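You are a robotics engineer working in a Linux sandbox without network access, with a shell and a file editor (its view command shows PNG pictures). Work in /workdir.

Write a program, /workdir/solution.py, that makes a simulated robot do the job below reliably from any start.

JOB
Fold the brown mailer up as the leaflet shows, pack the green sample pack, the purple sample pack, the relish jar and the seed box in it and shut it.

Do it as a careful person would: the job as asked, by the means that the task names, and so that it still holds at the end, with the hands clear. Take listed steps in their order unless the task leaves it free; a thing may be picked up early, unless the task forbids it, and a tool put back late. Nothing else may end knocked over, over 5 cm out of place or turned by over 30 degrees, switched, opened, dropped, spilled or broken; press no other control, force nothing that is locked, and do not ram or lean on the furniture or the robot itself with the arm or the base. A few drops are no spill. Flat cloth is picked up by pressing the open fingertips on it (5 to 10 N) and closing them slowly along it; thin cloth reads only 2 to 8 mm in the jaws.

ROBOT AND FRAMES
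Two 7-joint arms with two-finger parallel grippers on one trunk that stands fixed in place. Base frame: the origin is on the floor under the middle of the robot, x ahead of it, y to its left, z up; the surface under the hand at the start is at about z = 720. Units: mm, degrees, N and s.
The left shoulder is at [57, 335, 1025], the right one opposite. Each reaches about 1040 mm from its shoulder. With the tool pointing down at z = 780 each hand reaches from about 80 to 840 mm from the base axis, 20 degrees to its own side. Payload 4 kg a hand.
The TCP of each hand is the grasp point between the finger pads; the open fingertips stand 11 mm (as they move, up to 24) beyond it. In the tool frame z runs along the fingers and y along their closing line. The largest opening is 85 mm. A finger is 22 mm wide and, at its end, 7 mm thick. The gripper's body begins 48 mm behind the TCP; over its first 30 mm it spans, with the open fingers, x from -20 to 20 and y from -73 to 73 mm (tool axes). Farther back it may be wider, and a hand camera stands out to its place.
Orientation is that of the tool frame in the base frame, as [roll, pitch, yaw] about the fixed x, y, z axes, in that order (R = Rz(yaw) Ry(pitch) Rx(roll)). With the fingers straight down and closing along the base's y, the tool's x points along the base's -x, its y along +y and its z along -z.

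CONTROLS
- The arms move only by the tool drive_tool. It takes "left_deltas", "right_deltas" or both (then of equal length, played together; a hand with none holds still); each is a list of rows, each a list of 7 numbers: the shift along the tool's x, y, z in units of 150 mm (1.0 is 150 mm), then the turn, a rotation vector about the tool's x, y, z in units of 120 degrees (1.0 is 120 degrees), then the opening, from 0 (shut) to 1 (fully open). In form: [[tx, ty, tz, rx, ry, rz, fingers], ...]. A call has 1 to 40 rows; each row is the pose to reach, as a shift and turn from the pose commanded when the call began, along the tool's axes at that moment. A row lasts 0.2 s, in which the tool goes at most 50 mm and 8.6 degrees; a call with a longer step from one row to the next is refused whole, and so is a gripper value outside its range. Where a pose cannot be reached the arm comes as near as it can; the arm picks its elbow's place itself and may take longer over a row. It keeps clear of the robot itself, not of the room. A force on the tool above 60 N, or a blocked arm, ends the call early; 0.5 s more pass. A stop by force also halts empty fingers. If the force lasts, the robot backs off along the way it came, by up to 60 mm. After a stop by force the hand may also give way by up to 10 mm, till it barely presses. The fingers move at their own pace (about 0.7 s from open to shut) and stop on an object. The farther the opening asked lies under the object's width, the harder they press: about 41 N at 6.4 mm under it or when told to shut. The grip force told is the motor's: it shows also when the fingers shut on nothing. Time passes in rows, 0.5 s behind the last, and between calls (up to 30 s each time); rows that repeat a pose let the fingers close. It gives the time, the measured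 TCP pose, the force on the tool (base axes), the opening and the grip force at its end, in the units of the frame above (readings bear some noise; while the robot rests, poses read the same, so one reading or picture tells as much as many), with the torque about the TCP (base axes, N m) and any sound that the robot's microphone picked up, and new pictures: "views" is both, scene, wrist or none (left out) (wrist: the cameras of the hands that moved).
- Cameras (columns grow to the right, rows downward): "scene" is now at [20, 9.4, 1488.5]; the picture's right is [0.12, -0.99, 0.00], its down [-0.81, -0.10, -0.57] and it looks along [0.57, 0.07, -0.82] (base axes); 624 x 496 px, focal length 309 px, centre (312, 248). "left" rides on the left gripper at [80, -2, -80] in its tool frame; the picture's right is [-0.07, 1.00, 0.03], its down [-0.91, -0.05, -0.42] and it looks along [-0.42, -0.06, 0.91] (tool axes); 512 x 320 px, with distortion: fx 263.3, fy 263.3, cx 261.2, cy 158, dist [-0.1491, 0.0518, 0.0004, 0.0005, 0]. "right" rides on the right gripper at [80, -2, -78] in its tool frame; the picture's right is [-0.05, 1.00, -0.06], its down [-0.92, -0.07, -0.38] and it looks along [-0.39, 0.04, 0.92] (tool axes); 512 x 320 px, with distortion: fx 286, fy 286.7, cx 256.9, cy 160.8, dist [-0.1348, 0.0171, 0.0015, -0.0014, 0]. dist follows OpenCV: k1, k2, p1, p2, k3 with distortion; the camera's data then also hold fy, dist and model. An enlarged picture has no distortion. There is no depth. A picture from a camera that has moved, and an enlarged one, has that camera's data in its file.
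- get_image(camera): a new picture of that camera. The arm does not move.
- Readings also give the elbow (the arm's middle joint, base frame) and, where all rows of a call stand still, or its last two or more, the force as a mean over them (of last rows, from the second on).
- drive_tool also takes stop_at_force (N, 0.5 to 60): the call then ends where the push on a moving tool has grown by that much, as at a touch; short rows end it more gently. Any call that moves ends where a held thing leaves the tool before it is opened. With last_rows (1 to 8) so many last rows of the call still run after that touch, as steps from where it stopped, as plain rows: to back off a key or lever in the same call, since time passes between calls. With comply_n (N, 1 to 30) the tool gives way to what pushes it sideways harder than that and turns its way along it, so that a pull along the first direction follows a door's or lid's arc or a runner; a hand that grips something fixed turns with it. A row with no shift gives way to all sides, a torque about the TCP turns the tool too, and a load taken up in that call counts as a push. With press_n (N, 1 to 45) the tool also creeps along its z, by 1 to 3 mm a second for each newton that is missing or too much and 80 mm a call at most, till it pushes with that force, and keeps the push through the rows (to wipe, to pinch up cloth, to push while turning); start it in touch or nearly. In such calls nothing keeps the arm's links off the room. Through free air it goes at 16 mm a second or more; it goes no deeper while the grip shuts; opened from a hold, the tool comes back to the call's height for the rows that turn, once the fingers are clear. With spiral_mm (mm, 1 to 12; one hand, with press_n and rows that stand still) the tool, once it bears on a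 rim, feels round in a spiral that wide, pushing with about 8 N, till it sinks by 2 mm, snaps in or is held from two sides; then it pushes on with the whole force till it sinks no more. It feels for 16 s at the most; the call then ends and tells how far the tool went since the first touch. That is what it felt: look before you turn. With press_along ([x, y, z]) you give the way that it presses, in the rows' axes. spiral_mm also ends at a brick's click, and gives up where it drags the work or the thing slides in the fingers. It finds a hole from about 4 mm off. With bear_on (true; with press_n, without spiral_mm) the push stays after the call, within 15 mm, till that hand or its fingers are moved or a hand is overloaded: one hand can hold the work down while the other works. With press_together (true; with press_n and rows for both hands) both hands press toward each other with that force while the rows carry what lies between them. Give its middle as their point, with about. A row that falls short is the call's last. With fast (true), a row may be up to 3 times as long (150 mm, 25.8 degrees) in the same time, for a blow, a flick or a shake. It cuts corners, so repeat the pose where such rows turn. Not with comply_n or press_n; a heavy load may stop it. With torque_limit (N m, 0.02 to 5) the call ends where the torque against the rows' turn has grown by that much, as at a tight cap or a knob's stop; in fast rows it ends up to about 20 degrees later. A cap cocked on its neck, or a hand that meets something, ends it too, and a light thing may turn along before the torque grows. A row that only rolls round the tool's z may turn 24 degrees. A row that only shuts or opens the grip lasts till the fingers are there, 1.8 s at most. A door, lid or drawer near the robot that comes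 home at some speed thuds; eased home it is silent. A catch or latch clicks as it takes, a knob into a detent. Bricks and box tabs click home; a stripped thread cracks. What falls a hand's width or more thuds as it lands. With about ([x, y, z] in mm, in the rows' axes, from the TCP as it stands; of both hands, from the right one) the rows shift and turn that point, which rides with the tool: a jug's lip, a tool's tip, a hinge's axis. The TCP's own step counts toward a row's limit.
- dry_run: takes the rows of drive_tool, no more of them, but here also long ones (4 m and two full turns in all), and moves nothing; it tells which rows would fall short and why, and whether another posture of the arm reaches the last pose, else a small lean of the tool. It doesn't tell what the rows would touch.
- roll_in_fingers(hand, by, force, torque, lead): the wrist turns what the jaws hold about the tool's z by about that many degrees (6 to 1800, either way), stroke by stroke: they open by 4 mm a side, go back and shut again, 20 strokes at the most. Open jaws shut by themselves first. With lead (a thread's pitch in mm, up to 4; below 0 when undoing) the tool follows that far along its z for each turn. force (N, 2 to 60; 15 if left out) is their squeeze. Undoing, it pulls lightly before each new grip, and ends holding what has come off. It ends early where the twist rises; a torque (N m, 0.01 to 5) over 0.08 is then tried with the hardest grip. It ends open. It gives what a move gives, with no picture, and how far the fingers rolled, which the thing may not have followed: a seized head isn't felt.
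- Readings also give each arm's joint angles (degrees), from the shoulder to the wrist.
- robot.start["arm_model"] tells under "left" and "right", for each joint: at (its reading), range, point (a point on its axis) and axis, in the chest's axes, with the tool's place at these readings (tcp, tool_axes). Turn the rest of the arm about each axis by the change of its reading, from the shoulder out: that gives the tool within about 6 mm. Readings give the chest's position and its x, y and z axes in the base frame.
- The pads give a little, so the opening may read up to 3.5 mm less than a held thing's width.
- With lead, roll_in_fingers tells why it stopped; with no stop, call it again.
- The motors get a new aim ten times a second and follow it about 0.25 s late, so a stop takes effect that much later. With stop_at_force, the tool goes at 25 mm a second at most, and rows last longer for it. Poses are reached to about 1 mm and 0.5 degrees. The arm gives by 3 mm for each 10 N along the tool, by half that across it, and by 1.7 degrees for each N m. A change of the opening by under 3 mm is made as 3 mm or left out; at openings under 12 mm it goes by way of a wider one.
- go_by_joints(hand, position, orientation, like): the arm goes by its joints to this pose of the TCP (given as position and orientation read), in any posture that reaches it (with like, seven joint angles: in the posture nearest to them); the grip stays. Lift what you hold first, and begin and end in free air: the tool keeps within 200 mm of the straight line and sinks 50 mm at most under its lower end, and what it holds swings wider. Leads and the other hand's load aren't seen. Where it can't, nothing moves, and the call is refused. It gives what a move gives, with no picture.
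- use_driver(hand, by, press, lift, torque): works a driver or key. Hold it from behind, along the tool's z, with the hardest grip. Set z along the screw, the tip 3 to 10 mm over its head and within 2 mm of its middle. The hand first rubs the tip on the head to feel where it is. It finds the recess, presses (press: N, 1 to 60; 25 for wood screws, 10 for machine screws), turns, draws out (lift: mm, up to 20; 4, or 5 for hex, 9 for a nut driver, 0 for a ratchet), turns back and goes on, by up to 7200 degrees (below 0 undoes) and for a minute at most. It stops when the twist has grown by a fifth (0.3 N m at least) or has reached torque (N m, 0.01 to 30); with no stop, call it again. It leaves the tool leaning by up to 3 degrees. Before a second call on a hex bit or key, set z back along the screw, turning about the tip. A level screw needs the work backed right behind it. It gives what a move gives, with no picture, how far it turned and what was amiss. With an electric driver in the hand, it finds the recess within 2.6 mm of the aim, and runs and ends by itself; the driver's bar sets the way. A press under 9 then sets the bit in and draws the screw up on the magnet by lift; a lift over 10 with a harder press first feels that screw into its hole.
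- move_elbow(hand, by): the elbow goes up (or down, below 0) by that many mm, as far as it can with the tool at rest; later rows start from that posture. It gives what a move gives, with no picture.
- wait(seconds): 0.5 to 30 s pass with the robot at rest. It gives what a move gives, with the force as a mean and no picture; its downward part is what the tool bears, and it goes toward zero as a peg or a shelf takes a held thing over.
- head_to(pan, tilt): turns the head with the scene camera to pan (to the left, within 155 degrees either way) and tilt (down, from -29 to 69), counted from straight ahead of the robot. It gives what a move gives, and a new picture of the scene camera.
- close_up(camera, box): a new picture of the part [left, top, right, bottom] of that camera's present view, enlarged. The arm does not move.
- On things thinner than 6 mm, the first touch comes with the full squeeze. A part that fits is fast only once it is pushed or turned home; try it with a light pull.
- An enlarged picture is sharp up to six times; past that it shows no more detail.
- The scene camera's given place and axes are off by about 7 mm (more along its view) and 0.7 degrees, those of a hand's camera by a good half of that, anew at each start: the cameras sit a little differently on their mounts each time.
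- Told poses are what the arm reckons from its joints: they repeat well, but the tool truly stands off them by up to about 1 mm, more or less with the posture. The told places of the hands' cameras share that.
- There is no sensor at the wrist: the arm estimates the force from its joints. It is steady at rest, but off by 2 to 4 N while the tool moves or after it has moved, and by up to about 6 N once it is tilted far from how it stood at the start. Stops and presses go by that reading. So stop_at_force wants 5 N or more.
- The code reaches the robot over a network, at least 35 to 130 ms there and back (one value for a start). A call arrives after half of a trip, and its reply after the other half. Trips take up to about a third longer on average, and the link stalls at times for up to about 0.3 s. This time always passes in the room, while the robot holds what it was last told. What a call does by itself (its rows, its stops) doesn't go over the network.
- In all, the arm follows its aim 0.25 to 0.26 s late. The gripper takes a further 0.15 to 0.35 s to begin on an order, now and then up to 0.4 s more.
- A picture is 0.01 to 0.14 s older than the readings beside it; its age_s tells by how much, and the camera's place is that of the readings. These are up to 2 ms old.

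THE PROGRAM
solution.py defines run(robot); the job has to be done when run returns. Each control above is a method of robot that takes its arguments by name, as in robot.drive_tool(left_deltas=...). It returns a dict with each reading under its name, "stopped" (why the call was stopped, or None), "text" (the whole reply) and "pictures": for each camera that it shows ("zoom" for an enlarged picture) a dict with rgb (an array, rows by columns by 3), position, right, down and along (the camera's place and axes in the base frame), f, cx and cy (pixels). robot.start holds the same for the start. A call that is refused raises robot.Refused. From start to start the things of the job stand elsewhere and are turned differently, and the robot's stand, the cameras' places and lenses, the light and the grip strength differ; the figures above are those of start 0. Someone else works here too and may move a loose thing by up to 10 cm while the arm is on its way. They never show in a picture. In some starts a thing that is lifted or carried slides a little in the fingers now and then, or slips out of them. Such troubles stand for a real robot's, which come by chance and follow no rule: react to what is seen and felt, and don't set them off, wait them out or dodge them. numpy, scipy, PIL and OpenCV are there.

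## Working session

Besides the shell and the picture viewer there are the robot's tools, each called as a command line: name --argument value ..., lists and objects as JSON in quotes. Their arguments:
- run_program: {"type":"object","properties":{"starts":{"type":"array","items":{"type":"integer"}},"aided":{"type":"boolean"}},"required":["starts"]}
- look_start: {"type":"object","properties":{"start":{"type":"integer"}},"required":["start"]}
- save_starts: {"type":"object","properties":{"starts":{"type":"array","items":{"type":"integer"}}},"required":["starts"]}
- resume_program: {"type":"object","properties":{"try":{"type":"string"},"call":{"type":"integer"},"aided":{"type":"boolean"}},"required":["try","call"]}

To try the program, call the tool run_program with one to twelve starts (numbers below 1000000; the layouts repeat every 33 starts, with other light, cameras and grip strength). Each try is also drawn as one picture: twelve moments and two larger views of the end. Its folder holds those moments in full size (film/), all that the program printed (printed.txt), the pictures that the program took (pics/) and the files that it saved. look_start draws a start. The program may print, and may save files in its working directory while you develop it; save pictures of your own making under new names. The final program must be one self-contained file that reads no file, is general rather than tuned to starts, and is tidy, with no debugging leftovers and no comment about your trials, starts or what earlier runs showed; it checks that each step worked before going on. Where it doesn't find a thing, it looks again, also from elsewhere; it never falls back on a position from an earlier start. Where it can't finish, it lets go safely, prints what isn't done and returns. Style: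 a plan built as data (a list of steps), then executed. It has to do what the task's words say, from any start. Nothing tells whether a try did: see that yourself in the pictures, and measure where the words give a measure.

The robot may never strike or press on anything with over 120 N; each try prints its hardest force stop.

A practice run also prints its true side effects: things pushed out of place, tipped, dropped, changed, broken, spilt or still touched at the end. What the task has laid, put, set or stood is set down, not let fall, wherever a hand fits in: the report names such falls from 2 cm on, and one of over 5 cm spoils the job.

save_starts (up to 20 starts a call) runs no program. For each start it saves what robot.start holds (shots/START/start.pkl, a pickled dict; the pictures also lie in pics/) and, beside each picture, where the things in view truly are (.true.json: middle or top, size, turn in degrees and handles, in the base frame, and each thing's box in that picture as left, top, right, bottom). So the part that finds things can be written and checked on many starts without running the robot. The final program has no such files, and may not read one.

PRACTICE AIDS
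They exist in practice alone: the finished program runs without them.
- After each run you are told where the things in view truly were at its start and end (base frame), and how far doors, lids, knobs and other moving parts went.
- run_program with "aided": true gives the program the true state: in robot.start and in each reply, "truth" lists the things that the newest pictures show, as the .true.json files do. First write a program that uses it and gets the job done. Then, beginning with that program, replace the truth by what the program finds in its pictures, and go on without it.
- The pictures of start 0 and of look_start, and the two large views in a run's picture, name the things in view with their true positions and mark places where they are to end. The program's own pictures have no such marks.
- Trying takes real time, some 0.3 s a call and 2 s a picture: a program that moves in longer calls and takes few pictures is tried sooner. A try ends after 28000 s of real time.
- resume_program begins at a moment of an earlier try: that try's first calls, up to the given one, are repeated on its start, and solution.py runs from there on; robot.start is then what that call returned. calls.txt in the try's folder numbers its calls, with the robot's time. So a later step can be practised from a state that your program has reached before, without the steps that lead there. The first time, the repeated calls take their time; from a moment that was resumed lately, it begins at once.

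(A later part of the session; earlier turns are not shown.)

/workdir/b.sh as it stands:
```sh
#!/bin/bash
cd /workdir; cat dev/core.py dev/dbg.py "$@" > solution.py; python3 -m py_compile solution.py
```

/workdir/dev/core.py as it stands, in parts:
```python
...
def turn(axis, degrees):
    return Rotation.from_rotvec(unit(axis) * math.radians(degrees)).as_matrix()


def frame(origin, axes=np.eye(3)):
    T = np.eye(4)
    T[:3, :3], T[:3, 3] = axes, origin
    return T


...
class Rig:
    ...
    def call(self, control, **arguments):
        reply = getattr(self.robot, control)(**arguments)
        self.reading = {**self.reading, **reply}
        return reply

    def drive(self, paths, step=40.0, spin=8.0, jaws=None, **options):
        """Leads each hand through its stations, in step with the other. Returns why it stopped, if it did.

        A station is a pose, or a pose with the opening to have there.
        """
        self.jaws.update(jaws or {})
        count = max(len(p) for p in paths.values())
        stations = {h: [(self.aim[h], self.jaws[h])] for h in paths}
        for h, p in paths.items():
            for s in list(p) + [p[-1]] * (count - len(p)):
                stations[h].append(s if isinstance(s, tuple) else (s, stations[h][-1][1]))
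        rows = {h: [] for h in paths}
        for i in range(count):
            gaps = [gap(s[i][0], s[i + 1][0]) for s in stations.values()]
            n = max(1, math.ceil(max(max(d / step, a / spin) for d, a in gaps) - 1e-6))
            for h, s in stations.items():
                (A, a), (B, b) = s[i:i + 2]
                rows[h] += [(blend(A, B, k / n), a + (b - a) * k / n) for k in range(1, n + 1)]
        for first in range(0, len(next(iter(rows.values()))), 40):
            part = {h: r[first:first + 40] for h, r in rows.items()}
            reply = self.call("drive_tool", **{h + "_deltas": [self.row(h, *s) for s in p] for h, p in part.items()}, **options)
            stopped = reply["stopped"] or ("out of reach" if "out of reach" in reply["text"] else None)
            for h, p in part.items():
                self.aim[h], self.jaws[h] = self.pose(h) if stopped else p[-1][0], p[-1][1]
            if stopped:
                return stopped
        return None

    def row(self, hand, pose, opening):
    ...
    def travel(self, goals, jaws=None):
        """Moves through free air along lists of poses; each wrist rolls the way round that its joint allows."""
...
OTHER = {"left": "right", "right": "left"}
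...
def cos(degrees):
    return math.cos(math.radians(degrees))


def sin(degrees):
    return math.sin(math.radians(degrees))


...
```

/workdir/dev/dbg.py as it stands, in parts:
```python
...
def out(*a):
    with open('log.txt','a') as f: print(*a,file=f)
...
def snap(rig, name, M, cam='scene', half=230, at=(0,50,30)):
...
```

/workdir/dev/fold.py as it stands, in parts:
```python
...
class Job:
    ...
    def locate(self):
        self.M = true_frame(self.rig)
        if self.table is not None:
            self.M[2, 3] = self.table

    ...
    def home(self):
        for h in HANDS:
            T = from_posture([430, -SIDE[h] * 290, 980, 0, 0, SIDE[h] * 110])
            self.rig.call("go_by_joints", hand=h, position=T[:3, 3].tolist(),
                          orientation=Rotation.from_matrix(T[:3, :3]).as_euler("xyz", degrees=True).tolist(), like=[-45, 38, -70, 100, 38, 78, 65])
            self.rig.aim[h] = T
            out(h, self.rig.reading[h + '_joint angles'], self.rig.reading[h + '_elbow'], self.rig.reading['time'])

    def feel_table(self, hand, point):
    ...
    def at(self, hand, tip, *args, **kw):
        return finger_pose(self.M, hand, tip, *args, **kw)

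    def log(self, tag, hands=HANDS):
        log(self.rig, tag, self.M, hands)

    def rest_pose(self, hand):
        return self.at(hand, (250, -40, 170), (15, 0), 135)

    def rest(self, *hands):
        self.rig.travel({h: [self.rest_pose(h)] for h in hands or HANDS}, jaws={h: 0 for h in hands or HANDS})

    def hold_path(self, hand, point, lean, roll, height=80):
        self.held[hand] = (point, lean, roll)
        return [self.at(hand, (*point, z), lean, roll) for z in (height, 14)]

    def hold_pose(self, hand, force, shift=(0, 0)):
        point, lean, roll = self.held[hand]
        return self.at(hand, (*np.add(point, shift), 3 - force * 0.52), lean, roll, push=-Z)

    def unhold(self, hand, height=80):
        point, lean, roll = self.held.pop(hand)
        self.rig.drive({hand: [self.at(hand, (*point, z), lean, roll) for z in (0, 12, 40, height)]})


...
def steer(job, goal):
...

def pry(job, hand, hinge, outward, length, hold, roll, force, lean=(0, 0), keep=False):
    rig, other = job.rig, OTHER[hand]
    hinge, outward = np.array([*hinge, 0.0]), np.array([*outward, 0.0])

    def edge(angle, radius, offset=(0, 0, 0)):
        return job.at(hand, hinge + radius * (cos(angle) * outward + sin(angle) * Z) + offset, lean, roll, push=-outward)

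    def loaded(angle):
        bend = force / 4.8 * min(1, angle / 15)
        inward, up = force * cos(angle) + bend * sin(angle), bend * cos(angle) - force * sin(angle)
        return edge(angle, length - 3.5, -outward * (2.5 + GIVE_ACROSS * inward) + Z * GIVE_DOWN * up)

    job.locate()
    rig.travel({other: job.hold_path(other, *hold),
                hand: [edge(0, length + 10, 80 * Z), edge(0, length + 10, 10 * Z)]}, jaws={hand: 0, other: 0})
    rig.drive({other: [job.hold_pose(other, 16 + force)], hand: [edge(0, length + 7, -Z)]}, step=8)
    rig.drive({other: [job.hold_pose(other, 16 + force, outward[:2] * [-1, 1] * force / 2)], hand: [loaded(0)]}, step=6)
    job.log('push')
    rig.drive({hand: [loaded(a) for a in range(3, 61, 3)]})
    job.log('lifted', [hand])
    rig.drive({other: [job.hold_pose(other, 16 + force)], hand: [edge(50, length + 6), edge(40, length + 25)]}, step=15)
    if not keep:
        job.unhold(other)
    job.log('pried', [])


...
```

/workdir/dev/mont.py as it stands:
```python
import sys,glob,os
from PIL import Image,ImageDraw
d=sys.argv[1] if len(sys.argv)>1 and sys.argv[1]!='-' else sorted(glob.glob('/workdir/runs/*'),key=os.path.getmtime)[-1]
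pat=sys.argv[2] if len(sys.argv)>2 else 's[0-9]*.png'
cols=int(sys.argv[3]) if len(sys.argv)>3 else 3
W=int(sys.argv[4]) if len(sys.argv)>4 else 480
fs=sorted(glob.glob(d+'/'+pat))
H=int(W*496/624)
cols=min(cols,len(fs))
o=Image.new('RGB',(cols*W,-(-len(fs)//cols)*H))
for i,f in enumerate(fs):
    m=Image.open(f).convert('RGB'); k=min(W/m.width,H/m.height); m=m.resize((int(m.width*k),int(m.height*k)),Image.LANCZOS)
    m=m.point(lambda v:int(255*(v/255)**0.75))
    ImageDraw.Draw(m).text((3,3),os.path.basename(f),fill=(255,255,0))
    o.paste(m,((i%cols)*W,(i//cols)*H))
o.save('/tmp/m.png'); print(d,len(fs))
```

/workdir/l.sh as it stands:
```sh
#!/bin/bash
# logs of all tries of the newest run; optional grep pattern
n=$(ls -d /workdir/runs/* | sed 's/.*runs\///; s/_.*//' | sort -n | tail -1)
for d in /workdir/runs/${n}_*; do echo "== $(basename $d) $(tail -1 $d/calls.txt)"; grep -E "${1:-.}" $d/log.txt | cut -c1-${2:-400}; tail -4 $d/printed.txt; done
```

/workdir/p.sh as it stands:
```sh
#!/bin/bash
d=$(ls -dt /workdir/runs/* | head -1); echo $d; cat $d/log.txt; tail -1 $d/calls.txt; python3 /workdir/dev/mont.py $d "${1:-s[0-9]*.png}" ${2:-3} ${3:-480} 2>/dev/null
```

run_program --starts '[68,2,101]' --aided true

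```text
start 68: the program ran to its end; ended at 223 s after 72 calls; force stops 0; side effects: sample box is still touched; picture: runs/022_start68/film.png
truly, at the start (base frame, mm): brown mailer middle [462.0, -13.0, 722.0], turned -110.0 degrees; sample pack middle [705.0, -334.0, 738.0], turned -49.0 degrees; brown mailer inside top [466.0, -14.0, 723.0], turned -110.0 degrees; sample pack middle [737.0, 140.0, 738.0], turned -112.0 degrees; relish jar middle [702.0, 282.0, 738.0], turned -94.0 degrees; seed box middle [558.0, -294.0, 729.0], turned 107.0 degrees; brown mailer right back ear middle [501.0, -154.0, 722.0], turned to 0.0 degrees (shut 90.0, open 0.0); brown mailer right lid wing middle [586.0, -172.0, 722.0], turned to 0.0 degrees (shut 90.0, open 0.0); brown mailer right wall top middle [408.0, -163.0, 722.0], turned to 0.0 degrees (shut 90.0, open 0.0); brown mailer right inner wall middle [397.0, -193.0, 722.0], turned to 0.0 degrees (shut 90.0, open 0.0); brown mailer right outer wall middle [419.0, -133.0, 722.0], turned to -0.0 degrees (shut 90.0, open 0.0); brown mailer back wall middle [543.0, -42.0, 722.0], turned to -0.0 degrees (shut 90.0, open 0.0); brown mailer lid middle [621.0, -70.0, 722.0], turned to -0.0 degrees (shut 90.0, open 0.0); brown mailer left inner wall middle [527.0, 167.0, 722.0], turned to 0.0 degrees (shut 90.0, open 0.0); brown mailer left wall top middle [516.0, 137.0, 722.0], turned to 0.0 degrees (shut 90.0, open 0.0); brown mailer right front ear middle [342.0, -97.0, 722.0], turned to -0.0 degrees (shut 90.0, open 0.0)
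truly, at the end (base frame, mm): brown mailer middle [468.0, -17.0, 722.0], turned -109.0 degrees; sample pack middle [705.0, -334.0, 738.0], turned -49.0 degrees; brown mailer inside top [472.0, -18.0, 723.0], turned -109.0 degrees; sample pack middle [737.0, 140.0, 738.0], turned -112.0 degrees; relish jar middle [702.0, 282.0, 738.0], turned -94.0 degrees; seed box middle [558.0, -294.0, 729.0], turned 107.0 degrees; brown mailer back wall middle [549.0, -44.0, 722.0], turned to 0.0 degrees (shut 90.0, open 0.0); brown mailer front wall middle [409.0, 3.0, 750.0], turned to 79.0 degrees (shut 90.0, open 0.0); brown mailer right front ear middle [371.0, -111.0, 749.0], turned to 0.0 degrees (shut 90.0, open 0.0); brown mailer right outer wall middle [427.0, -137.0, 722.0], turned to 0.0 degrees (shut 90.0, open 0.0); brown mailer right back ear middle [510.0, -157.0, 722.0], turned to 0.1 degrees (shut 90.0, open 0.0); brown mailer right wall top middle [417.0, -168.0, 722.0], turned to -0.0 degrees (shut 90.0, open 0.0); brown mailer left outer wall middle [509.0, 104.0, 722.0], turned to 0.1 degrees (shut 90.0, open 0.0); brown mailer lid middle [629.0, -70.0, 722.0], turned to -0.0 degrees (shut 90.0, open 0.0); brown mailer left back ear middle [586.0, 70.0, 722.0], turned to 0.1 degrees (shut 90.0, open 0.0); brown mailer left front ear middle [448.0, 117.0, 749.0], turned to -0.1 degrees (shut 90.0, open 0.0)
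truly, parts that move: brown mailer right back ear turns from 90 (shut) to 0 (open) degrees: 0 at the start, 0 to 0.1 on the way, 0.1 at the end; brown mailer right lid wing turns from 90 (shut) to 0 (open) degrees: 0 at the start, 0 to 0 on the way, -0 at the end; brown mailer right wall top turns from 90 (shut) to 0 (open) degrees: 0 at the start, 0 to 0 on the way, -0 at the end; brown mailer right inner wall turns from 90 (shut) to 0 (open) degrees: 0 at the start, 0 to 0 on the way, -0 at the end; brown mailer right outer wall turns from 90 (shut) to 0 (open) degrees: -0 at the start, -0 to 0.1 on the way, 0 at the end; brown mailer back wall turns from 90 (shut) to 0 (open) degrees: -0 at the start, -0 to -0 on the way, 0 at the end; brown mailer lid turns from 90 (shut) to 0 (open) degrees: -0 at the start, -0 to -0 on the way, -0 at the end; brown mailer left inner wall turns from 90 (shut) to 0 (open) degrees: 0 at the start, 0 to 0 on the way, 0 at the end

start 2: the program ran to its end; ended at 295 s after 107 calls; force stops 0; side effects: sample box is still touched; picture: runs/022_start2/film.png
truly, at the start (base frame, mm): brown mailer middle [462.0, -13.0, 722.0], turned -110.0 degrees; sample pack middle [705.0, -333.0, 738.0], turned -49.0 degrees; brown mailer inside top [466.0, -14.0, 723.0], turned -110.0 degrees; sample pack middle [737.0, 140.0, 738.0], turned -112.0 degrees; relish jar middle [702.0, 282.0, 738.0], turned -94.0 degrees; seed box middle [558.0, -293.0, 729.0], turned 107.0 degrees; brown mailer left inner wall middle [527.0, 168.0, 722.0], turned to 0.0 degrees (shut 90.0, open 0.0); brown mailer left wall top middle [516.0, 138.0, 722.0], turned to 0.0 degrees (shut 90.0, open 0.0); brown mailer left outer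 wall middle [505.0, 107.0, 722.0], turned to -0.0 degrees (shut 90.0, open 0.0); brown mailer left back ear middle [582.0, 72.0, 722.0], turned to 0.0 degrees (shut 90.0, open 0.0); brown mailer left front ear middle [423.0, 128.0, 722.0], turned to -0.0 degrees (shut 90.0, open 0.0); brown mailer left lid wing middle [659.0, 32.0, 722.0], turned to 0.0 degrees (shut 90.0, open 0.0); brown mailer right back ear middle [501.0, -154.0, 722.0], turned to 0.0 degrees (shut 90.0, open 0.0); brown mailer right lid wing middle [586.0, -172.0, 722.0], turned to 0.0 degrees (shut 90.0, open 0.0); brown mailer back wall middle [543.0, -42.0, 722.0], turned to -0.0 degrees (shut 90.0, open 0.0); brown mailer front wall middle [382.0, 16.0, 722.0], turned to 0.0 degrees (shut 90.0, open 0.0)
truly, at the end (base frame, mm): brown mailer middle [593.0, -97.0, 722.0], turned -105.0 degrees; brown mailer inside top [597.0, -98.0, 723.0], turned -105.0 degrees; sample pack middle [737.0, 140.0, 738.0], turned -112.0 degrees; relish jar middle [702.0, 282.0, 738.0], turned -94.0 degrees; brown mailer back wall middle [676.0, -119.0, 722.0], turned to 0.0 degrees (shut 90.0, open 0.0); brown mailer front wall middle [532.0, -80.0, 750.0], turned to 75.4 degrees (shut 90.0, open 0.0); brown mailer right front ear middle [501.0, -196.0, 749.0], turned to 0.0 degrees (shut 90.0, open 0.0); brown mailer right outer wall middle [560.0, -220.0, 722.0], turned to 0.1 degrees (shut 90.0, open 0.0); brown mailer right back ear middle [643.0, -234.0, 722.0], turned to 0.1 degrees (shut 90.0, open 0.0); brown mailer left outer wall middle [626.0, 26.0, 722.0], turned to 0.1 degrees (shut 90.0, open 0.0); brown mailer left back ear middle [706.0, -3.0, 722.0], turned to 0.1 degrees (shut 90.0, open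 0.0); brown mailer right wall top middle [552.0, -251.0, 722.0], turned to 0.0 degrees (shut 90.0, open 0.0); brown mailer lid middle [757.0, -141.0, 722.0], turned to -0.0 degrees (shut 90.0, open 0.0); brown mailer left front ear middle [563.0, 35.0, 749.0], turned to 0.1 degrees (shut 90.0, open 0.0); brown mailer left wall top middle [635.0, 58.0, 722.0], turned to 0.0 degrees (shut 90.0, open 0.0); brown mailer right lid wing middle [730.0, -246.0, 722.0], turned to 0.0 degrees (shut 90.0, open 0.0)
truly, parts that move: brown mailer left inner wall turns from 90 (shut) to 0 (open) degrees: 0 at the start, 0 to 0 on the way, -0 at the end; brown mailer left wall top turns from 90 (shut) to 0 (open) degrees: 0 at the start, 0 to 0 on the way, 0 at the end; brown mailer left outer wall turns from 90 (shut) to 0 (open) degrees: -0 at the start, -0 to 0.3 on the way, 0.1 at the end; brown mailer left back ear turns from 90 (shut) to 0 (open) degrees: 0 at the start, 0 to 0.1 on the way, 0.1 at the end; brown mailer left front ear turns from 90 (shut) to 0 (open) degrees: -0 at the start, -0 to 0.1 on the way, 0.1 at the end; brown mailer left lid wing turns from 90 (shut) to 0 (open) degrees: 0 at the start, 0 to 0 on the way, 0 at the end; brown mailer right back ear turns from 90 (shut) to 0 (open) degrees: 0 at the start, 0 to 0.1 on the way, 0.1 at the end; brown mailer right lid wing turns from 90 (shut) to 0 (open) degrees: 0 at the start, 0 to 0 on the way, 0 at the end

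start 101: the program ran to its end; ended at 262 s after 92 calls; force stops 0; side effects: sample box is still touched; picture: runs/022_start101/film.png
truly, at the start (base frame, mm): brown mailer middle [462.0, -13.0, 722.0], turned -110.0 degrees; sample pack middle [705.0, -334.0, 738.0], turned -49.0 degrees; brown mailer inside top [466.0, -14.0, 723.0], turned -110.0 degrees; sample pack middle [737.0, 140.0, 738.0], turned -112.0 degrees; relish jar middle [702.0, 282.0, 738.0], turned -94.0 degrees; seed box middle [558.0, -294.0, 729.0], turned 107.0 degrees; brown mailer right inner wall middle [397.0, -193.0, 722.0], turned to 0.0 degrees (shut 90.0, open 0.0); brown mailer right back ear middle [501.0, -154.0, 722.0], turned to 0.0 degrees (shut 90.0, open 0.0); brown mailer right wall top middle [408.0, -163.0, 722.0], turned to 0.0 degrees (shut 90.0, open 0.0); brown mailer right outer wall middle [419.0, -133.0, 722.0], turned to -0.0 degrees (shut 90.0, open 0.0); brown mailer right lid wing middle [586.0, -172.0, 722.0], turned to 0.0 degrees (shut 90.0, open 0.0); keeper bar middle [478.0, 562.0, 725.0], turned 12.0 degrees; brown mailer right front ear middle [342.0, -97.0, 722.0], turned to -0.0 degrees (shut 90.0, open 0.0); keeper bar middle [570.0, 533.0, 725.0], turned -7.0 degrees; brown mailer back wall middle [543.0, -42.0, 722.0], turned to -0.0 degrees (shut 90.0, open 0.0); brown mailer lid middle [621.0, -70.0, 722.0], turned to -0.0 degrees (shut 90.0, open 0.0)
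truly, at the end (base frame, mm): brown mailer middle [547.0, -56.0, 722.0], turned -105.0 degrees; sample pack middle [705.0, -334.0, 738.0], turned -49.0 degrees; brown mailer inside top [551.0, -57.0, 723.0], turned -105.0 degrees; sample pack middle [737.0, 140.0, 738.0], turned -112.0 degrees; relish jar middle [702.0, 282.0, 738.0], turned -94.0 degrees; seed box middle [558.0, -294.0, 729.0], turned 107.0 degrees; brown mailer back wall middle [630.0, -79.0, 722.0], turned to -0.0 degrees (shut 90.0, open 0.0); brown mailer front wall middle [485.0, -40.0, 750.0], turned to 75.1 degrees (shut 90.0, open 0.0); brown mailer right front ear middle [454.0, -155.0, 749.0], turned to 0.0 degrees (shut 90.0, open 0.0); brown mailer right outer wall middle [513.0, -179.0, 722.0], turned to 0.1 degrees (shut 90.0, open 0.0); brown mailer left outer wall middle [581.0, 67.0, 722.0], turned to 0.1 degrees (shut 90.0, open 0.0); brown mailer right wall top middle [505.0, -211.0, 722.0], turned to -0.0 degrees (shut 90.0, open 0.0); brown mailer left back ear middle [660.0, 37.0, 722.0], turned to 0.1 degrees (shut 90.0, open 0.0); brown mailer lid middle [710.0, -101.0, 722.0], turned to 0.1 degrees (shut 90.0, open 0.0); brown mailer left front ear middle [517.0, 76.0, 749.0], turned to 0.1 degrees (shut 90.0, open 0.0); brown mailer left wall top middle [589.0, 98.0, 722.0], turned to 0.0 degrees (shut 90.0, open 0.0)
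truly, parts that move: brown mailer right inner wall turns from 90 (shut) to 0 (open) degrees: 0 at the start, 0 to 0 on the way, -0 at the end; brown mailer right back ear turns from 90 (shut) to 0 (open) degrees: 0 at the start, 0 to 0.1 on the way, 0.1 at the end; brown mailer right wall top turns from 90 (shut) to 0 (open) degrees: 0 at the start, 0 to 0 on the way, -0 at the end; brown mailer right outer wall turns from 90 (shut) to 0 (open) degrees: -0 at the start, -0 to 0.1 on the way, 0.1 at the end; brown mailer right lid wing turns from 90 (shut) to 0 (open) degrees: 0 at the start, 0 to 0 on the way, 0 at the end; brown mailer right front ear turns from 90 (shut) to 0 (open) degrees: -0 at the start, -0 to -0 on the way, 0 at the end; brown mailer back wall turns from 90 (shut) to 0 (open) degrees: -0 at the start, -0 to -0 on the way, -0 at the end; brown mailer lid turns from 90 (shut) to 0 (open) degrees: -0 at the start, -0 to 0.1 on the way, 0.1 at the end
```

```bash
cd /workdir; ./l.sh
```

```text
== 022_start101 92 261.5 s wait
left [-44.8, 32.6, -77.2, 103.1, 33.5, 72.3, 68.3] [210.0, 493.1, 1383.1] 10.7
right [-44.8, 32.6, -77.2, 103.3, 33.6, 72.0, 68.3] [209.9, -493.0, 1383.1] 14.7
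table 720.8383764816577 720.0 [ 0.2 -0.8  1.5]
pop roll120: z0.2 | 5: y-124.3 z0.2 F-9,6 | 10: y-123.0 z0.4 F-14,5 | 15: y-122.1 z0.3 F-19,8 | 19: y-121.3 z0.5 F-23,8 | 23: y-116.9 z0.2 F-24,8 | 27: y-116.8 z0.2 F-28,8  -0.0
pop roll150: z0.0 | 5: y-126.1 z0.1 F-6,8 | 10: y-124.1 z0.1 F-9,8 | 15: y-122.5 z0.2 F-15,8 | 19: y-122.0 z0.4 F-20,9 | 23: y-120.7 z0.3 F-24,10 | 27: y-117.0 z0.4 F-24,10  -0.0
pop roll180: z0.1 | 5: y-123.0 z0.3 F-5,6 | 10: y-119.6 z0.1 F-8,7 | 15: y-119.5 z0.2 F-14,8 | 19: y-119.4 z0.3 F-20,8 | 23: y-119.0 z0.5 F-24,9 | 27: y-116.7 z0.7 F-28,10  -0.0
lift 5 roll180: F-5 0.0 z12.7 F2,-2 0.0 z29.5 F0,-2 -> 0.0
lift 5 roll120: F-4 0.0 z12.5 F1,-2 0.0 z28.7 F-1,-1 -> 0.0
lift 8 roll180: F-5 0.0 z12.1 F1,-1 0.0 z28.9 F-0,-1 -> 0.0
lift 8 roll120: F-6 0.1 z12.3 F-0,-0 0.1 z28.5 F-1,-0 -> 0.1
lift 11 roll180: F-4 0.4 z12.0 F-1,0 0.4 z28.5 F0,-1 -> 0.4
lift 11 roll120: F-5 1.0 z11.7 F-1,1 1.0 z28.8 F-0,-1 -> 1.0
lift 14 roll180: F-11 10.6 z9.9 F-7,-3 28.3 z26.9 F-11,-0 -> 8.1
pry 28.0 | w0 91.5 F3.4 3.4 -> 44.3 | w5 92.8 F4.1 3.7 -> 52.7 | w10 93.6 F4.0 3.5 -> 54.3 | w30 93.0 F3.8 3.8 -> 54.3 | w0 126.0 F3.4 3.4 -> 63.3 | w10 127.0 F3.5 2.9 -> 75.0 | w20 126.9 F3.2 2.9 -> 75.1  75.1
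== 022_start2 107 295.2 s wait
left [-45.0, 32.6, -77.4, 103.2, 33.5, 72.2, 68.3] [209.1, 493.9, 1383.1] 4.5
right [-44.6, 32.6, -77.2, 103.0, 33.7, 72.4, 68.3] [210.0, -493.0, 1382.8] 9.0
table 720.7382323260719 720.0 [0.  0.7 2.1]
pop roll120: z-0.1 | 5: y-123.9 z-0.2 F-7,7 | 10: y-122.5 z0.1 F-12,9 | 15: y-121.5 z0.0 F-17,9 | 19: y-121.3 z0.0 F-23,11 | 23: y-116.4 z0.0 F-21,10 | 27: y-116.1 z0.0 F-26,11  0.0
pop roll150: z-0.2 | 5: y-127.1 z0.1 F-6,10 | 10: y-123.4 z0.1 F-11,11 | 15: y-122.6 z0.0 F-15,12 | 19: y-122.5 z0.1 F-21,13 | 23: y-120.6 z0.0 F-24,13 | 27: y-116.6 z0.3 F-25,13  -0.0
pop roll180: z0.1 | 5: y-125.2 z-0.2 F-6,10 | 10: y-119.5 z0.1 F-7,9 | 15: y-117.5 z-0.4 F-10,10 | 19: y-117.5 z-0.3 F-16,11 | 23: y-117.4 z-0.2 F-22,11 | 27: y-113.9 z0.1 F-21,13  0.0
lift 5 roll180: F-8 0.1 z11.0 F-1,1 0.1 z28.0 F-2,0 -> 0.1
lift 5 roll120: F-7 0.1 z10.5 F-2,-0 0.1 z27.4 F-3,2 -> 0.1
lift 8 roll180: F-6 0.1 z10.9 F-1,0 0.1 z27.7 F-1,1 -> 0.1
lift 8 roll120: F-8 0.1 z10.9 F-1,1 0.1 z28.0 F-1,1 -> 0.1
lift 11 roll180: F-6 0.1 z10.8 F-0,2 0.1 z27.6 F-2,1 -> 0.1
lift 11 roll120: F-5 0.1 z10.7 F-1,0 0.1 z28.4 F-1,0 -> 0.1
lift 14 roll180: F-7 0.8 z10.4 F-1,0 0.8 z28.0 F-2,-1 -> 0.8
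lift 14 roll120: F-7 8.1 z8.8 F-5,-1 -0.0 z27.8 F-1,-0 -> 0.0
lift 17 roll180: F-14 8.1 z8.1 F-12,-1 0.0 z27.8 F0,-0 -> 0.0
lift 17 roll120: F-12 8.8 z8.6 F-11,-0 25.8 z25.6 F-11,2 -> 6.6
pry 26.9 | w0 90.1 F6.2 6.2 -> 43.9 | w5 91.7 F6.4 6.3 -> 52.1 | w10 92.2 F5.6 5.6 -> 53.4 | w30 92.4 F5.1 5.0 -> 53.6 | w0 126.1 F5.4 5.4 -> 63.5 | w10 126.7 F6.1 5.6 -> 74.8 | w20 127.2 F5.7 5.6 -> 75.4  75.4
== 022_start68 72 222.6 s wait
left [-45.2, 32.6, -77.6, 103.4, 33.6, 71.9, 68.5] [208.9, 495.0, 1382.9] 4.5
right [-44.8, 32.7, -77.4, 103.0, 33.6, 72.3, 68.4] [210.1, -494.1, 1381.8] 9.0
table 720.4382683649958 720.0 [-2.5  1.2  0.2]
pop roll120: z-0.0 | 5: y-124.1 z0.0 F-9,8 | 10: y-123.1 z0.1 F-14,9 | 15: y-122.1 z0.2 F-21,9 | 19: y-121.9 z0.2 F-26,10 | 23: y-121.6 z0.3 F-32,11 | 27: y-121.6 z0.3 F-38,12  -0.0
pop roll150: z0.0 | 5: y-125.8 z0.2 F-7,6 | 10: y-125.0 z0.2 F-13,7 | 15: y-124.7 z0.3 F-19,7 | 19: y-124.3 z0.4 F-24,10 | 23: y-124.3 z0.4 F-31,10 | 27: y-124.2 z0.5 F-37,11  -0.0
pop roll180: z0.2 | 5: y-124.4 z0.2 F-8,7 | 10: y-124.4 z0.3 F-15,8 | 15: y-124.3 z0.4 F-20,8 | 19: y-124.2 z0.2 F-27,12 | 23: y-124.1 z0.3 F-33,12 | 27: y-124.1 z0.4 F-39,13  0.0
lift 5 roll180: F-9 9.6 z9.5 F-10,-3 0.0 z28.0 F-2,-0 -> 0.0
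lift 5 roll120: F-8 0.1 z11.3 F-2,-1 0.1 z28.5 F-2,0 -> 0.1
lift 8 roll180: F-14 9.8 z10.0 F-13,-2 29.0 z28.4 F-13,-0 -> 8.6
pry 30.4 | w0 99.2 F6.3 6.3 -> 48.9 | w5 101.2 F6.8 6.4 -> 57.9 | w10 101.6 F6.2 6.2 -> 59.3 | w30 100.6 F5.9 5.7 -> 59.3 | w0 132.4 F4.8 4.8 -> 67.2 | w10 133.0 F6.7 6.4 -> 78.8 | w20 133.0 F5.7 5.2 -> 79.0  79.0
```

```bash
cd /workdir
python3 - <<'EOF'
s=open('dev/fold.py').read()
a=s.index("def pry(")
s=s[:a]+'''def pry(job, hand, hinge, outward, length, hold, roll, press, top=45, keep=False):
    rig, other = job.rig, OTHER[hand]
    hinge, outward = np.array([*hinge, 0.0]), np.array([*outward, 0.0])

    def edge(angle, radius, offset=(0, 0, 0)):
        return job.at(hand, hinge + radius * (cos(angle) * outward + sin(angle) * Z) + offset, (0, 0), roll, push=-outward)

    job.locate()
    rig.travel({other: job.hold_path(other, *hold),
                hand: [edge(0, length + 10, 80 * Z), edge(0, length + 10, 10 * Z)]}, jaws={hand: 0, other: 0})
    rig.drive({other: [job.hold_pose(other, 42)], hand: [edge(0, length + 7, -2.5 * Z)]}, step=8)
    rig.drive({other: [job.hold_pose(other, 42, outward[:2] * [-1, 1] * press * 0.6)], hand: [edge(0, length - press, -2.5 * Z)]}, step=4)
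    job.log('push')
    rig.drive({hand: [edge(a, length, -outward * press) for a in range(0, top + 1, 3)]})
    job.log('lifted', [hand])
    rig.drive({other: [job.hold_pose(other, 42)], hand: [edge(top - 5, length + 6), edge(top - 15, length + 20)]}, step=15)
    if not keep:
        job.unhold(other)
    job.log('pried', [])


def tip_back(job, hand='right'):
    rig, other = job.rig, OTHER[hand]
    job.locate()
    def P(angle, radius, lean, x=10):
        n = np.array([0, -sin(angle), cos(angle)]) if angle > 75 else -Y
        return job.at(hand, (x, 56.5 + radius * cos(angle), 1.5 + radius * sin(angle)), (15, lean), 0, push=n)
    rig.travel({other: job.hold_path(other, (120, -25), (45, 0), 170),
                hand: [P(10, 232, 0), P(4, 225, 0)]}, jaws={hand: 0, other: 0})
    rig.drive({other: [job.hold_pose(other, 38)], hand: [P(1, 220, 0)]}, step=8)
    for a, r, l in ((1, 210, 0), (8, 203, 0), (16, 198, 5), (30, 191, 10), (45, 190, 15), (60, 192, 15), (75, 194, 15), (90, 196, 10), (110, 198, 0), (125, 199, 0), (142, 200, 0)):
        rig.drive({hand: [P(a, r, l)]}, step=12)
        job.log(f'a{a}', [hand])
    rig.call('wait', seconds=5)
    rig.drive({hand: [P(a, 200, l) for a, l in ((125, 0), (110, 0), (95, 5), (80, 15), (65, 20))]}, step=25)
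    job.log('back', [])
    def Q(angle, radius=45, x=0):
        n = np.array([0, -sin(angle), cos(angle)])
        return job.at(hand, np.array([x, 56.5 + radius * cos(angle), 1.5 + radius * sin(angle)]) - 1.5 * n, (15, np.interp(angle, (75, 110), (38, 22))), 0, push=n)
    rig.travel({hand: [Q(55, 150), Q(55, 45)]})
    job.log('behind')
    rig.drive({hand: [Q(a) for a in np.linspace(60, 165, 15)]})
    job.log('top')
    rig.call('wait', seconds=7)
    rig.drive({hand: [Q(a) for a in np.linspace(165, 65, 9)] + [Q(60, 150)]})
    job.unhold(other)
    job.log('back', [])
    rig.travel({hand: [job.at(hand, (240, 140, 170), (20, 10), 20), job.at(hand, (290, 40, 170), (20, 0), 60), job.rest_pose(hand)], other: [job.rest_pose(other)]})


def raise_front(job, top=165):
    rig, hand, other = job.rig, 'right', 'left'
    def P(angle, radius=45):
        n = np.array([0, sin(angle), cos(angle)])
        return job.at(hand, np.array([45, -56.5 - radius * cos(angle), 1.5 + radius * sin(angle)]) - 1.5 * n, (10, np.interp(angle, (20, 110), (0, -20))), 180, push=n if angle > 70 else Y)
    rig.travel({hand: [P(15, 72), P(3, 65)]})
    rig.drive({hand: [P(a) for a in np.linspace(5, top, 22)]}, step=8)
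    job.log('top')
    rig.call('wait', seconds=7)
    rig.drive({hand: [P(a) for a in np.linspace(top, 65, 9)] + [P(60, 100)]})
    job.unhold(other)
    job.log('front', [])


def fold_ear(job, hand, back, top=162):
    """back: +1 for the back ear, -1 for the front one"""
    rig = job.rig
    def P(angle, radius=38, z=26):
        u = np.array([cos(angle), -back * sin(angle), 0])
        n = np.array([-sin(angle), -back * cos(angle), 0])
        return job.at(hand, np.array([95, back * 58.5, z]) + radius * u - 1.5 * n, (42, -10) if back > 0 else (20, -5), 180, push=n)
    way_in = [job.at(hand, (230, back * 60, 90), (42, -10) if back > 0 else (20, -5), 180), P(-12, 100, 40), P(-30)]
    rig.travel({hand: way_in})
    for a0, a1 in ((-20, 60), (70, 110), (120, top)):
        rig.drive({hand: [P(a) for a in np.linspace(a0, a1, 7)]}, step=10)
        job.log(f'ear{a1}', [hand])
    rig.call('wait', seconds=7)
    rig.drive({hand: [P(a) for a in np.linspace(top, 65, 9)] + [job.at(hand, (190, 0, 70), (42, -10) if back > 0 else (20, -5), 180)]})
    job.log('ear', [])


def fold_ears(job, hand):
    rig, other = job.rig, OTHER[hand]
    job.locate()
    rig.travel({other: job.hold_path(other, (10, -5), (27, -8), 180)})
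    rig.drive({other: [job.hold_pose(other, 35)]}, step=8)
    fold_ear(job, hand, 1)
    fold_ear(job, hand, -1)
    job.unhold(other)
    job.rest()
'''
open('dev/fold.py','w').write(s)
s=open('dev/core.py').read()
s=s.replace('''            if stopped:
                return stopped''','''            if stopped:
                out('STOP', reply['time'], [l[:300] for l in reply['text'].split('\\n') if 'reach' in l] or stopped)
                return stopped''')
open('dev/core.py','w').write(s)
EOF
cat > dev/x.py <<'EOF'
def run(robot):
    job = Job(robot); job.locate(); job.home()
    job.feel_table('right', (0, 0))
    steer(job, frame((465, -25, job.M[2, 3]), turn(Z, -97)))
    job.rest()
    pry(job, 'right', (45, 224.2), (0, 1), 51.3, ((-40, 135), (35, 0), 170), 0, 15, 57)
    tip_back(job)
    pry(job, 'right', (45, -56.5), (0, -1), 57.5, ((-20, 10), (30, -5), 180), 180, 17, keep=True)
    raise_front(job)
    job.rest()
    snap(job.rig, 'a', job.M)
    fold_ears(job, 'right')
    fold_ears(job, 'left')
    snap(job.rig, 'b', job.M)
EOF
./b.sh dev/fold.py dev/x.py
```

```text
(no output)
```

run_program --starts '[2]' --aided true

```text
start 2: the program ran to its end; ended at 224 s after 81 calls; force stops 0; side effects: none; picture: runs/023_start2/film.png
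truly, at the start (base frame, mm): brown mailer middle [462.0, -13.0, 722.0], turned -110.0 degrees; sample pack middle [705.0, -333.0, 738.0], turned -49.0 degrees; brown mailer inside top [466.0, -14.0, 723.0], turned -110.0 degrees; sample pack middle [737.0, 140.0, 738.0], turned -112.0 degrees; relish jar middle [702.0, 282.0, 738.0], turned -94.0 degrees; seed box middle [558.0, -293.0, 729.0], turned 107.0 degrees; brown mailer left inner wall middle [527.0, 168.0, 722.0], turned to 0.0 degrees (shut 90.0, open 0.0); brown mailer left wall top middle [516.0, 138.0, 722.0], turned to 0.0 degrees (shut 90.0, open 0.0); brown mailer left outer wall middle [505.0, 107.0, 722.0], turned to -0.0 degrees (shut 90.0, open 0.0); brown mailer left back ear middle [582.0, 72.0, 722.0], turned to 0.0 degrees (shut 90.0, open 0.0); brown mailer left front ear middle [423.0, 128.0, 722.0], turned to -0.0 degrees (shut 90.0, open 0.0); brown mailer left lid wing middle [659.0, 32.0, 722.0], turned to 0.0 degrees (shut 90.0, open 0.0); brown mailer right back ear middle [501.0, -154.0, 722.0], turned to 0.0 degrees (shut 90.0, open 0.0); brown mailer right lid wing middle [586.0, -172.0, 722.0], turned to 0.0 degrees (shut 90.0, open 0.0); brown mailer back wall middle [543.0, -42.0, 722.0], turned to -0.0 degrees (shut 90.0, open 0.0); brown mailer front wall middle [382.0, 16.0, 722.0], turned to 0.0 degrees (shut 90.0, open 0.0)
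truly, at the end (base frame, mm): brown mailer middle [448.0, -69.0, 722.0], turned -103.0 degrees; sample pack middle [705.0, -333.0, 738.0], turned -49.0 degrees; brown mailer inside top [452.0, -70.0, 723.0], turned -103.0 degrees; sample pack middle [737.0, 140.0, 738.0], turned -112.0 degrees; relish jar middle [702.0, 282.0, 738.0], turned -94.0 degrees; seed box middle [558.0, -293.0, 729.0], turned 107.0 degrees; brown mailer right lid wing middle [498.0, -191.0, 834.0], turned to 1.1 degrees (shut 90.0, open 0.0); brown mailer right inner wall middle [404.0, -255.0, 722.0], turned to -0.0 degrees (shut 90.0, open 0.0); brown mailer left inner wall middle [492.0, 118.0, 722.0], turned to -0.0 degrees (shut 90.0, open 0.0); brown mailer left lid wing middle [550.0, 19.0, 834.0], turned to -6.2 degrees (shut 90.0, open 0.0); brown mailer right wall top middle [412.0, -224.0, 722.0], turned to 0.0 degrees (shut 90.0, open 0.0); brown mailer left wall top middle [485.0, 87.0, 722.0], turned to 0.4 degrees (shut 90.0, open 0.0); brown mailer right outer wall middle [419.0, -193.0, 722.0], turned to 0.0 degrees (shut 90.0, open 0.0); brown mailer left outer wall middle [477.0, 56.0, 722.0], turned to 0.0 degrees (shut 90.0, open 0.0); brown mailer right back ear middle [463.0, -170.0, 754.0], turned to 88.7 degrees (shut 90.0, open 0.0); brown mailer left front ear middle [394.0, 67.0, 722.0], turned to 0.7 degrees (shut 90.0, open 0.0)
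truly, parts that move: brown mailer left inner wall turns from 90 (shut) to 0 (open) degrees: 0 at the start, 0 to 0 on the way, -0 at the end; brown mailer left wall top turns from 90 (shut) to 0 (open) degrees: 0 at the start, 0 to 0.4 on the way, 0.4 at the end; brown mailer left outer wall turns from 90 (shut) to 0 (open) degrees: -0 at the start, -0 to 0.5 on the way, 0 at the end; brown mailer left back ear turns from 90 (shut) to 0 (open) degrees: 0 at the start, -29 to 153.1 on the way, 90.1 at the end; brown mailer left front ear turns from 90 (shut) to 0 (open) degrees: -0 at the start, -0 to 0.7 on the way, 0.7 at the end; brown mailer left lid wing turns from 90 (shut) to 0 (open) degrees: 0 at the start, -19 to 0 on the way, -6.2 at the end; brown mailer right back ear turns from 90 (shut) to 0 (open) degrees: 0 at the start, -29 to 150.8 on the way, 88.7 at the end; brown mailer right lid wing turns from 90 (shut) to 0 (open) degrees: 0 at the start, 0 to 3.3 on the way, 1.1 at the end
```

```bash
cd /workdir; ./p.sh
```

```text
/workdir/runs/023_start2
left [-45.0, 32.6, -77.4, 103.2, 33.5, 72.2, 68.3] [209.1, 493.9, 1383.1] 4.5
right [-44.6, 32.6, -77.2, 103.0, 33.7, 72.4, 68.3] [210.0, -493.0, 1382.8] 9.0
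STOP 14.2 stopped in row 9 (right hand): the force on the tool changed by as much as was asked; the commanded pose now lies on the row's line, as far along as the tool got
table 720.7383404428986 720.0 [-0.9  1.9  1.9]
[21] steered: l tip[-130.5 -101.     0.1] err[ 0.3 -0.5  0.1] F[1.4 1.1 0. ] o0.0 | r tip[ 59.2 250.4  -0.1] err[ 0.1 -0.6 -0.1] F[ 0.7 -3.   4.7] o0.0 | M458,-24,722 y-99 t0  
[33] push: l tip[ 44.4 138.2   4. ] err[ 4.  -5.7 17.9] F[ -4.2 -14.8  30.1] o0.0 | r tip[ 48.6 287.8   3.9] err[ 3.7 15.4  6.4] F[-2.  21.4  1. ] o0.0 | M460,-26,722 y-100 t0 tuck=4 
[38] lifted: r tip[ 47.4 254.8  49.4] err[2.5 6.3 6.4] F[1.7 5.8 8. ] o0.0 | M460,-26,722 y-100 t0 tuck=69 
[40] pried: M457,-21,722 y-100 t0 tuck=32 
[45] a1: r tip[  9.8 278.4   6.1] err[-0.1  0.8  0.9] F[-2.   2.6  1. ] o0.0 | M457,-22,722 y-100 t0 tuck=34 
[46] a8: r tip[  9.7 268.8  29.9] err[-0.3  0.3  0.2] F[-1.5  1.   1.3] o0.0 | M457,-22,722 y-100 t0 lid=3 tuck=44 
[48] a16: r tip[  9.2 258.2  55.9] err[-0.6  0.3 -0.2] F[-1.4  1.5  0.1] o0.0 | M456,-22,722 y-100 t0 lid=6 tuck=44 
[50] a30: r tip[  9.5 232.9  96.9] err[-0.3 -0.  -0.2] F[-1.   1.6 -0.3] o0.0 | M456,-22,723 y-100 t1 LfE=1 LoW=0 lid=13 tuck=47 
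[51] a45: r tip[ 10.  201.6 135.4] err[-0.  -0.2 -0.4] F[-1.3  2.8  0.3] o0.0 | M456,-22,723 y-100 t0 LfE=1 lid=13 tuck=44 
[53] a60: r tip[ 10.4 163.8 167. ] err[ 0.5  0.3 -0.7] F[-0.8  2.1 -0.4] o0.0 | M456,-22,722 y-100 t0 LfE=1 lid=13 tuck=43 
[54] a75: r tip[ 10.8 117.6 188.4] err[ 0.8 -0.1 -0.5] F[-0.8  1.   0.9] o0.0 | M456,-22,722 y-100 t0 LfE=1 lid=12 tuck=43 
[56] a90: r tip[ 10.5  67.9 196.7] err[ 0.7  0.3 -0.9] F[-1.   1.8  0.7] o0.0 | M456,-22,722 y-100 t0 LfE=1 lid=12 tuck=43 
[58] a110: r tip[ 10.1  -1.1 191.2] err[ 0.2 -0.1 -0.1] F[-1.2  1.   1.7] o0.0 | M456,-22,722 y-100 t0 LfE=1 lid=10 tuck=42 
[60] a125: r tip[ 10.6 -49.7 169.4] err[ 0.7 -0.3 -0.8] F[-0.   0.2  1.2] o0.0 | M456,-22,722 y-100 t0 LfE=1 lid=10 tuck=42 
[62] a142: r tip[ 11.  -96.6 130.3] err[ 1.  -0.5 -0.7] F[-0.3 -1.7  1.8] o0.0 | M456,-22,722 y-100 t0 LfE=1 lid=9 tuck=42 
[71] back: M456,-22,722 y-100 t0 LfE=1 lid=1 tuck=33 
STOP 72.4 ['right hand out of reach, approached as far as the arm can: row 3 (row 3: joint 6 at its end (1 is at the shoulder); short by 23.0 mm and 6.0 degrees)']
[72] behind: l tip[-118.9  -24.4    6.6] err[ 0.9  0.3 17.2] F[-0.9 -3.2 35.6] o0.0 | r tip[  3.3 152.7 137.3] err[0. 0. 0.] F[-1.   0.9 -0.8] o0.0 | M456,-22,722 y-100 t0 LfE=1 lid=1 tuck=33 ['right hand out of reach, approached as far as the arm can: row 3 (row 3: joint 6 at its end (1 is at the shoulder); short by 23.0 mm and 6.0 degrees)']
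[77] top: l tip[-118.9  -24.3    6.6] err[ 0.8  0.4 17.2] F[-1.  -2.9 34.9] o0.0 | r tip[ 0.8 23.9 33. ] err[ 1.   9.5 15.8] F[ 3.1 10.6 24.5] o0.0 | M456,-22,722 y-101 t0 LbE=-6 LfE=1 LlidWg=-12 RbE=-5 bW=141 lid=-4 
STOP 87.7 ['right hand out of reach, approached as far as the arm can: row 12 (row 12: joint 6 at its end (1 is at the shoulder); short by 28.0 mm and 0.0 degrees)']
[89] back: M455,-22,722 y-101 t0 LbE=-12 LfE=1 LlidWg=-6 bW=88 lid=2 tuck=33 
[101] push: l tip[22.6  9.5  3.9] err[ 2.1  9.1 18.3] F[-1.1  8.9 27.3] o0.0 | r tip[  43.4 -113.8    0.1] err[-1.3 -5.5  2.6] F[-2.1 -7.2  6.1] o0.0 | M448,-70,722 y-104 t0 LbE=-12 LfE=1 LlidWg=-6 bW=86 lid=1 
[105] lifted: r tip[ 45.8 -91.5  42. ] err[ 0.9 -0.3  1.3] F[-1.8 -1.3  0.9] o0.0 | M448,-70,722 y-104 t0 LbE=-12 LfE=1 LlidWg=-6 bW=86 lid=1 
[107] pried: M448,-70,722 y-104 t0 LbE=-12 LfE=1 LlidWg=-6 bW=86 lid=1 
[113] top: l tip[22.8  9.4  3.6] err[ 2.4 -0.6 18.1] F[-5.8 -4.7 32.1] o0.0 | r tip[ 44.8 -15.   16.8] err[-0.1 -1.   0.3] F[-1.3 -2.6  0.3] o0.0 | M448,-70,722 y-104 t0 LbE=-12 LfE=1 LlidWg=-6 bW=86 lid=1 
[126] front: M448,-68,722 y-104 t0 LbE=-12 LfE=1 LlidWg=-6 bW=86 lid=1 tuck=33 
[138] ear60: r tip[123.5  31.1  25.6] err[-0.6 -0.3 -0.5] F[-2.   0.6  0.2] o0.0 | M451,-69,722 y-102 t0 RbE=61 RlidWg=1 bW=93 lid=1 
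[140] ear110: r tip[90.4 19.5 26.1] err[-0.  -0.1  0. ] F[ 2.3  0.9 -0.8] o0.0 | M451,-69,722 y-102 t0 RbE=105 RlidWg=1 bW=91 lid=1 
[142] ear162: r tip[62.2 34.2 25.9] err[-0.5 -0.1 -0.2] F[-0.8 -1.3  0.6] o0.0 | M451,-69,722 y-102 t0 LbE=-12 RbE=151 RlidWg=1 bW=81 lid=1 
[152] ear: M451,-69,722 y-102 t0 LbE=-12 LfE=1 RbE=89 bW=80 lid=1 
STOP 154.3 ['right hand out of reach, approached as far as the arm can: row 4 (row 4: joint 4 at its end (1 is at the shoulder); short by 13.0 mm and 0.0 degrees)']
STOP 155.6 ['right hand out of reach, approached as far as the arm can: row 3 (row 3: joint 4 at its end (1 is at the shoulder); short by 10.0 mm and 0.0 degrees)']
[156] ear60: r tip[199.9 -70.2  64.9] err[0. 0. 0.] F[-0.  -0.6  0.4] o0.0 | M451,-69,722 y-102 t0 LbE=-12 LfE=1 RbE=89 bW=80 lid=1 ['right hand out of reach, approached as far as the arm can: row 3 (row 3: joint 4 at its end (1 is at the shoulder); short by 10.0 mm and 0.0 degrees)']
[160] ear110: r tip[ 92.4 -18.   26.4] err[-0.1  1.   0.4] F[-1.2  0.5 -1.1] o0.0 | M451,-69,722 y-102 t0 RbE=89 RlidWg=1 bW=80 lid=1 
[162] ear162: r tip[ 62.9 -33.   26.5] err[-0.2  0.6  0.5] F[-0.5  0.8  1. ] o0.0 | M451,-69,722 y-102 t0 LbE=-12 LfE=1 RbE=89 bW=80 lid=1 
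[172] ear: M451,-69,722 y-102 t0 LbE=-12 RbE=89 RlidWg=1 bW=80 lid=1 
[185] ear60: l tip[-124.6   30.8   26.3] err[-0.3 -0.8  0.3] F[0.3 5.3 1. ] o0.0 | M449,-68,722 y-103 t0 LbE=58 LlidWg=-6 RbE=89 bW=92 lid=1 
[187] ear110: l tip[-90.8  19.2  26.3] err[-0.2 -0.5  0.3] F[-1.2  3.5 -0.1] o0.0 | M449,-68,722 y-103 t0 LbE=105 LfE=1 LlidWg=-6 RbE=89 bW=90 
[189] ear162: l tip[-62.9  33.6  26.6] err[-0.  -0.9  0.6] F[0.8 1.6 0.4] o0.0 | M449,-68,722 y-103 t0 LbE=153 LlidWg=-6 RbE=89 bW=80 lid=1 
[200] ear: M449,-68,722 y-103 t0 LbE=90 RbE=89 bW=79 lid=1 
[205] ear60: l tip[-124.4  -31.6   26.1] err[0.1 0.1 0.1] F[ 0.3  0.1 -0.3] o0.0 | M449,-68,722 y-103 t0 LbE=90 LfE=1 RbE=89 bW=79 lid=1 
[207] ear110: l tip[-92.9 -19.5  26.3] err[-0.3 -0.5  0.3] F[-1.   1.7  0.4] o0.0 | M449,-68,722 y-103 t0 LbE=90 LfE=1 LlidWg=-6 RbE=89 bW=79 
[209] ear162: l tip[-63.9 -33.3  26.2] err[-0.6  0.2  0.2] F[0.7 1.3 1.5] o0.0 | M449,-68,722 y-103 t0 LbE=90 LfE=1 RbE=89 bW=79 lid=1 
[221] ear: M449,-68,722 y-103 t0 LbE=90 LlidWg=-6 RbE=89 bW=79 lid=1 
81 224.0 s close_up
/workdir/runs/023_start2 2
```

```bash
cd /workdir && cat > dev/tops.py <<'EOF'
import pickle,json,sys,numpy as np,cv2
ims=[]
for s in range(int(sys.argv[1]),int(sys.argv[2])):
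    st=pickle.load(open(f'shots/{s}/start.pkl','rb')); p=st['pictures']['scene']
    T={}
    for c in ('scene','left','right'):
        for t in json.load(open(f'shots/{s}/pics/000_{c}.true.json')): T[t['name']+str(t.get('centre'))]=t
    z=[t['foot_top_z'][0] for t in T.values() if 'foot_top_z' in t]; z=min(z)
    k=3.2
    xs=np.arange(1100,150,-k); ys=np.arange(700,-600,-k)
    P=np.stack(list(np.meshgrid(xs,ys,indexing='ij'))+[np.full((len(xs),len(ys)),z)],-1)-p['position']
    d=P@p['along']; u=p['cx']+p['f']*(P@p['right'])/d; v=p['cy']+p['f']*(P@p['down'])/d
    im=cv2.remap(p['rgb'],u.astype('f4'),v.astype('f4'),cv2.INTER_LINEAR)
    q=lambda x,y:(int((700-y)/k),int((1100-x)/k))
    cv2.line(im,q(300,700),q(300,-600),(255,0,0),1); cv2.circle(im,q(495,0),int(250/k),(0,0,255),1)
    cv2.putText(im,str(s),(5,20),0,.7,(255,255,0),2)
    ims.append(im)
while len(ims)%4: ims.append(ims[0]*0)
cv2.imwrite('/tmp/t.png',np.vstack([np.hstack(ims[i:i+4]) for i in range(0,len(ims),4)])[...,::-1])
EOF
python3 dev/tops.py 0 16; cp /tmp/t.png /tmp/t1.png; python3 dev/tops.py 16 33
```

```text
Traceback (most recent call last):
  File "/workdir/dev/tops.py", line 7, in <module>
    for t in json.load(open(f'shots/{s}/pics/000_{c}.true.json')): T[t['name']+str(t.get('centre'))]=t
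                                                                     ~^^^^^^^^
TypeError: string indices must be integers, not 'str'
cp: cannot stat '/tmp/t.png': No such file or directory
Traceback (most recent call last):
  File "/workdir/dev/tops.py", line 7, in <module>
    for t in json.load(open(f'shots/{s}/pics/000_{c}.true.json')): T[t['name']+str(t.get('centre'))]=t
                                                                     ~^^^^^^^^
TypeError: string indices must be integers, not 'str'
```

View /tmp/t1.png

```text
The path /tmp/t1.png does not exist. Please provide a valid path.
```

View /tmp/t.png

```text
The path /tmp/t.png does not exist. Please provide a valid path.
```

```bash
cd /workdir && sed -i "s/true.json')): T/true.json'))['things']: T/" dev/tops.py; python3 dev/tops.py 0 16; cp /tmp/t.png /tmp/t1.png; python3 dev/tops.py 16 33
```

```text
(no output)
```

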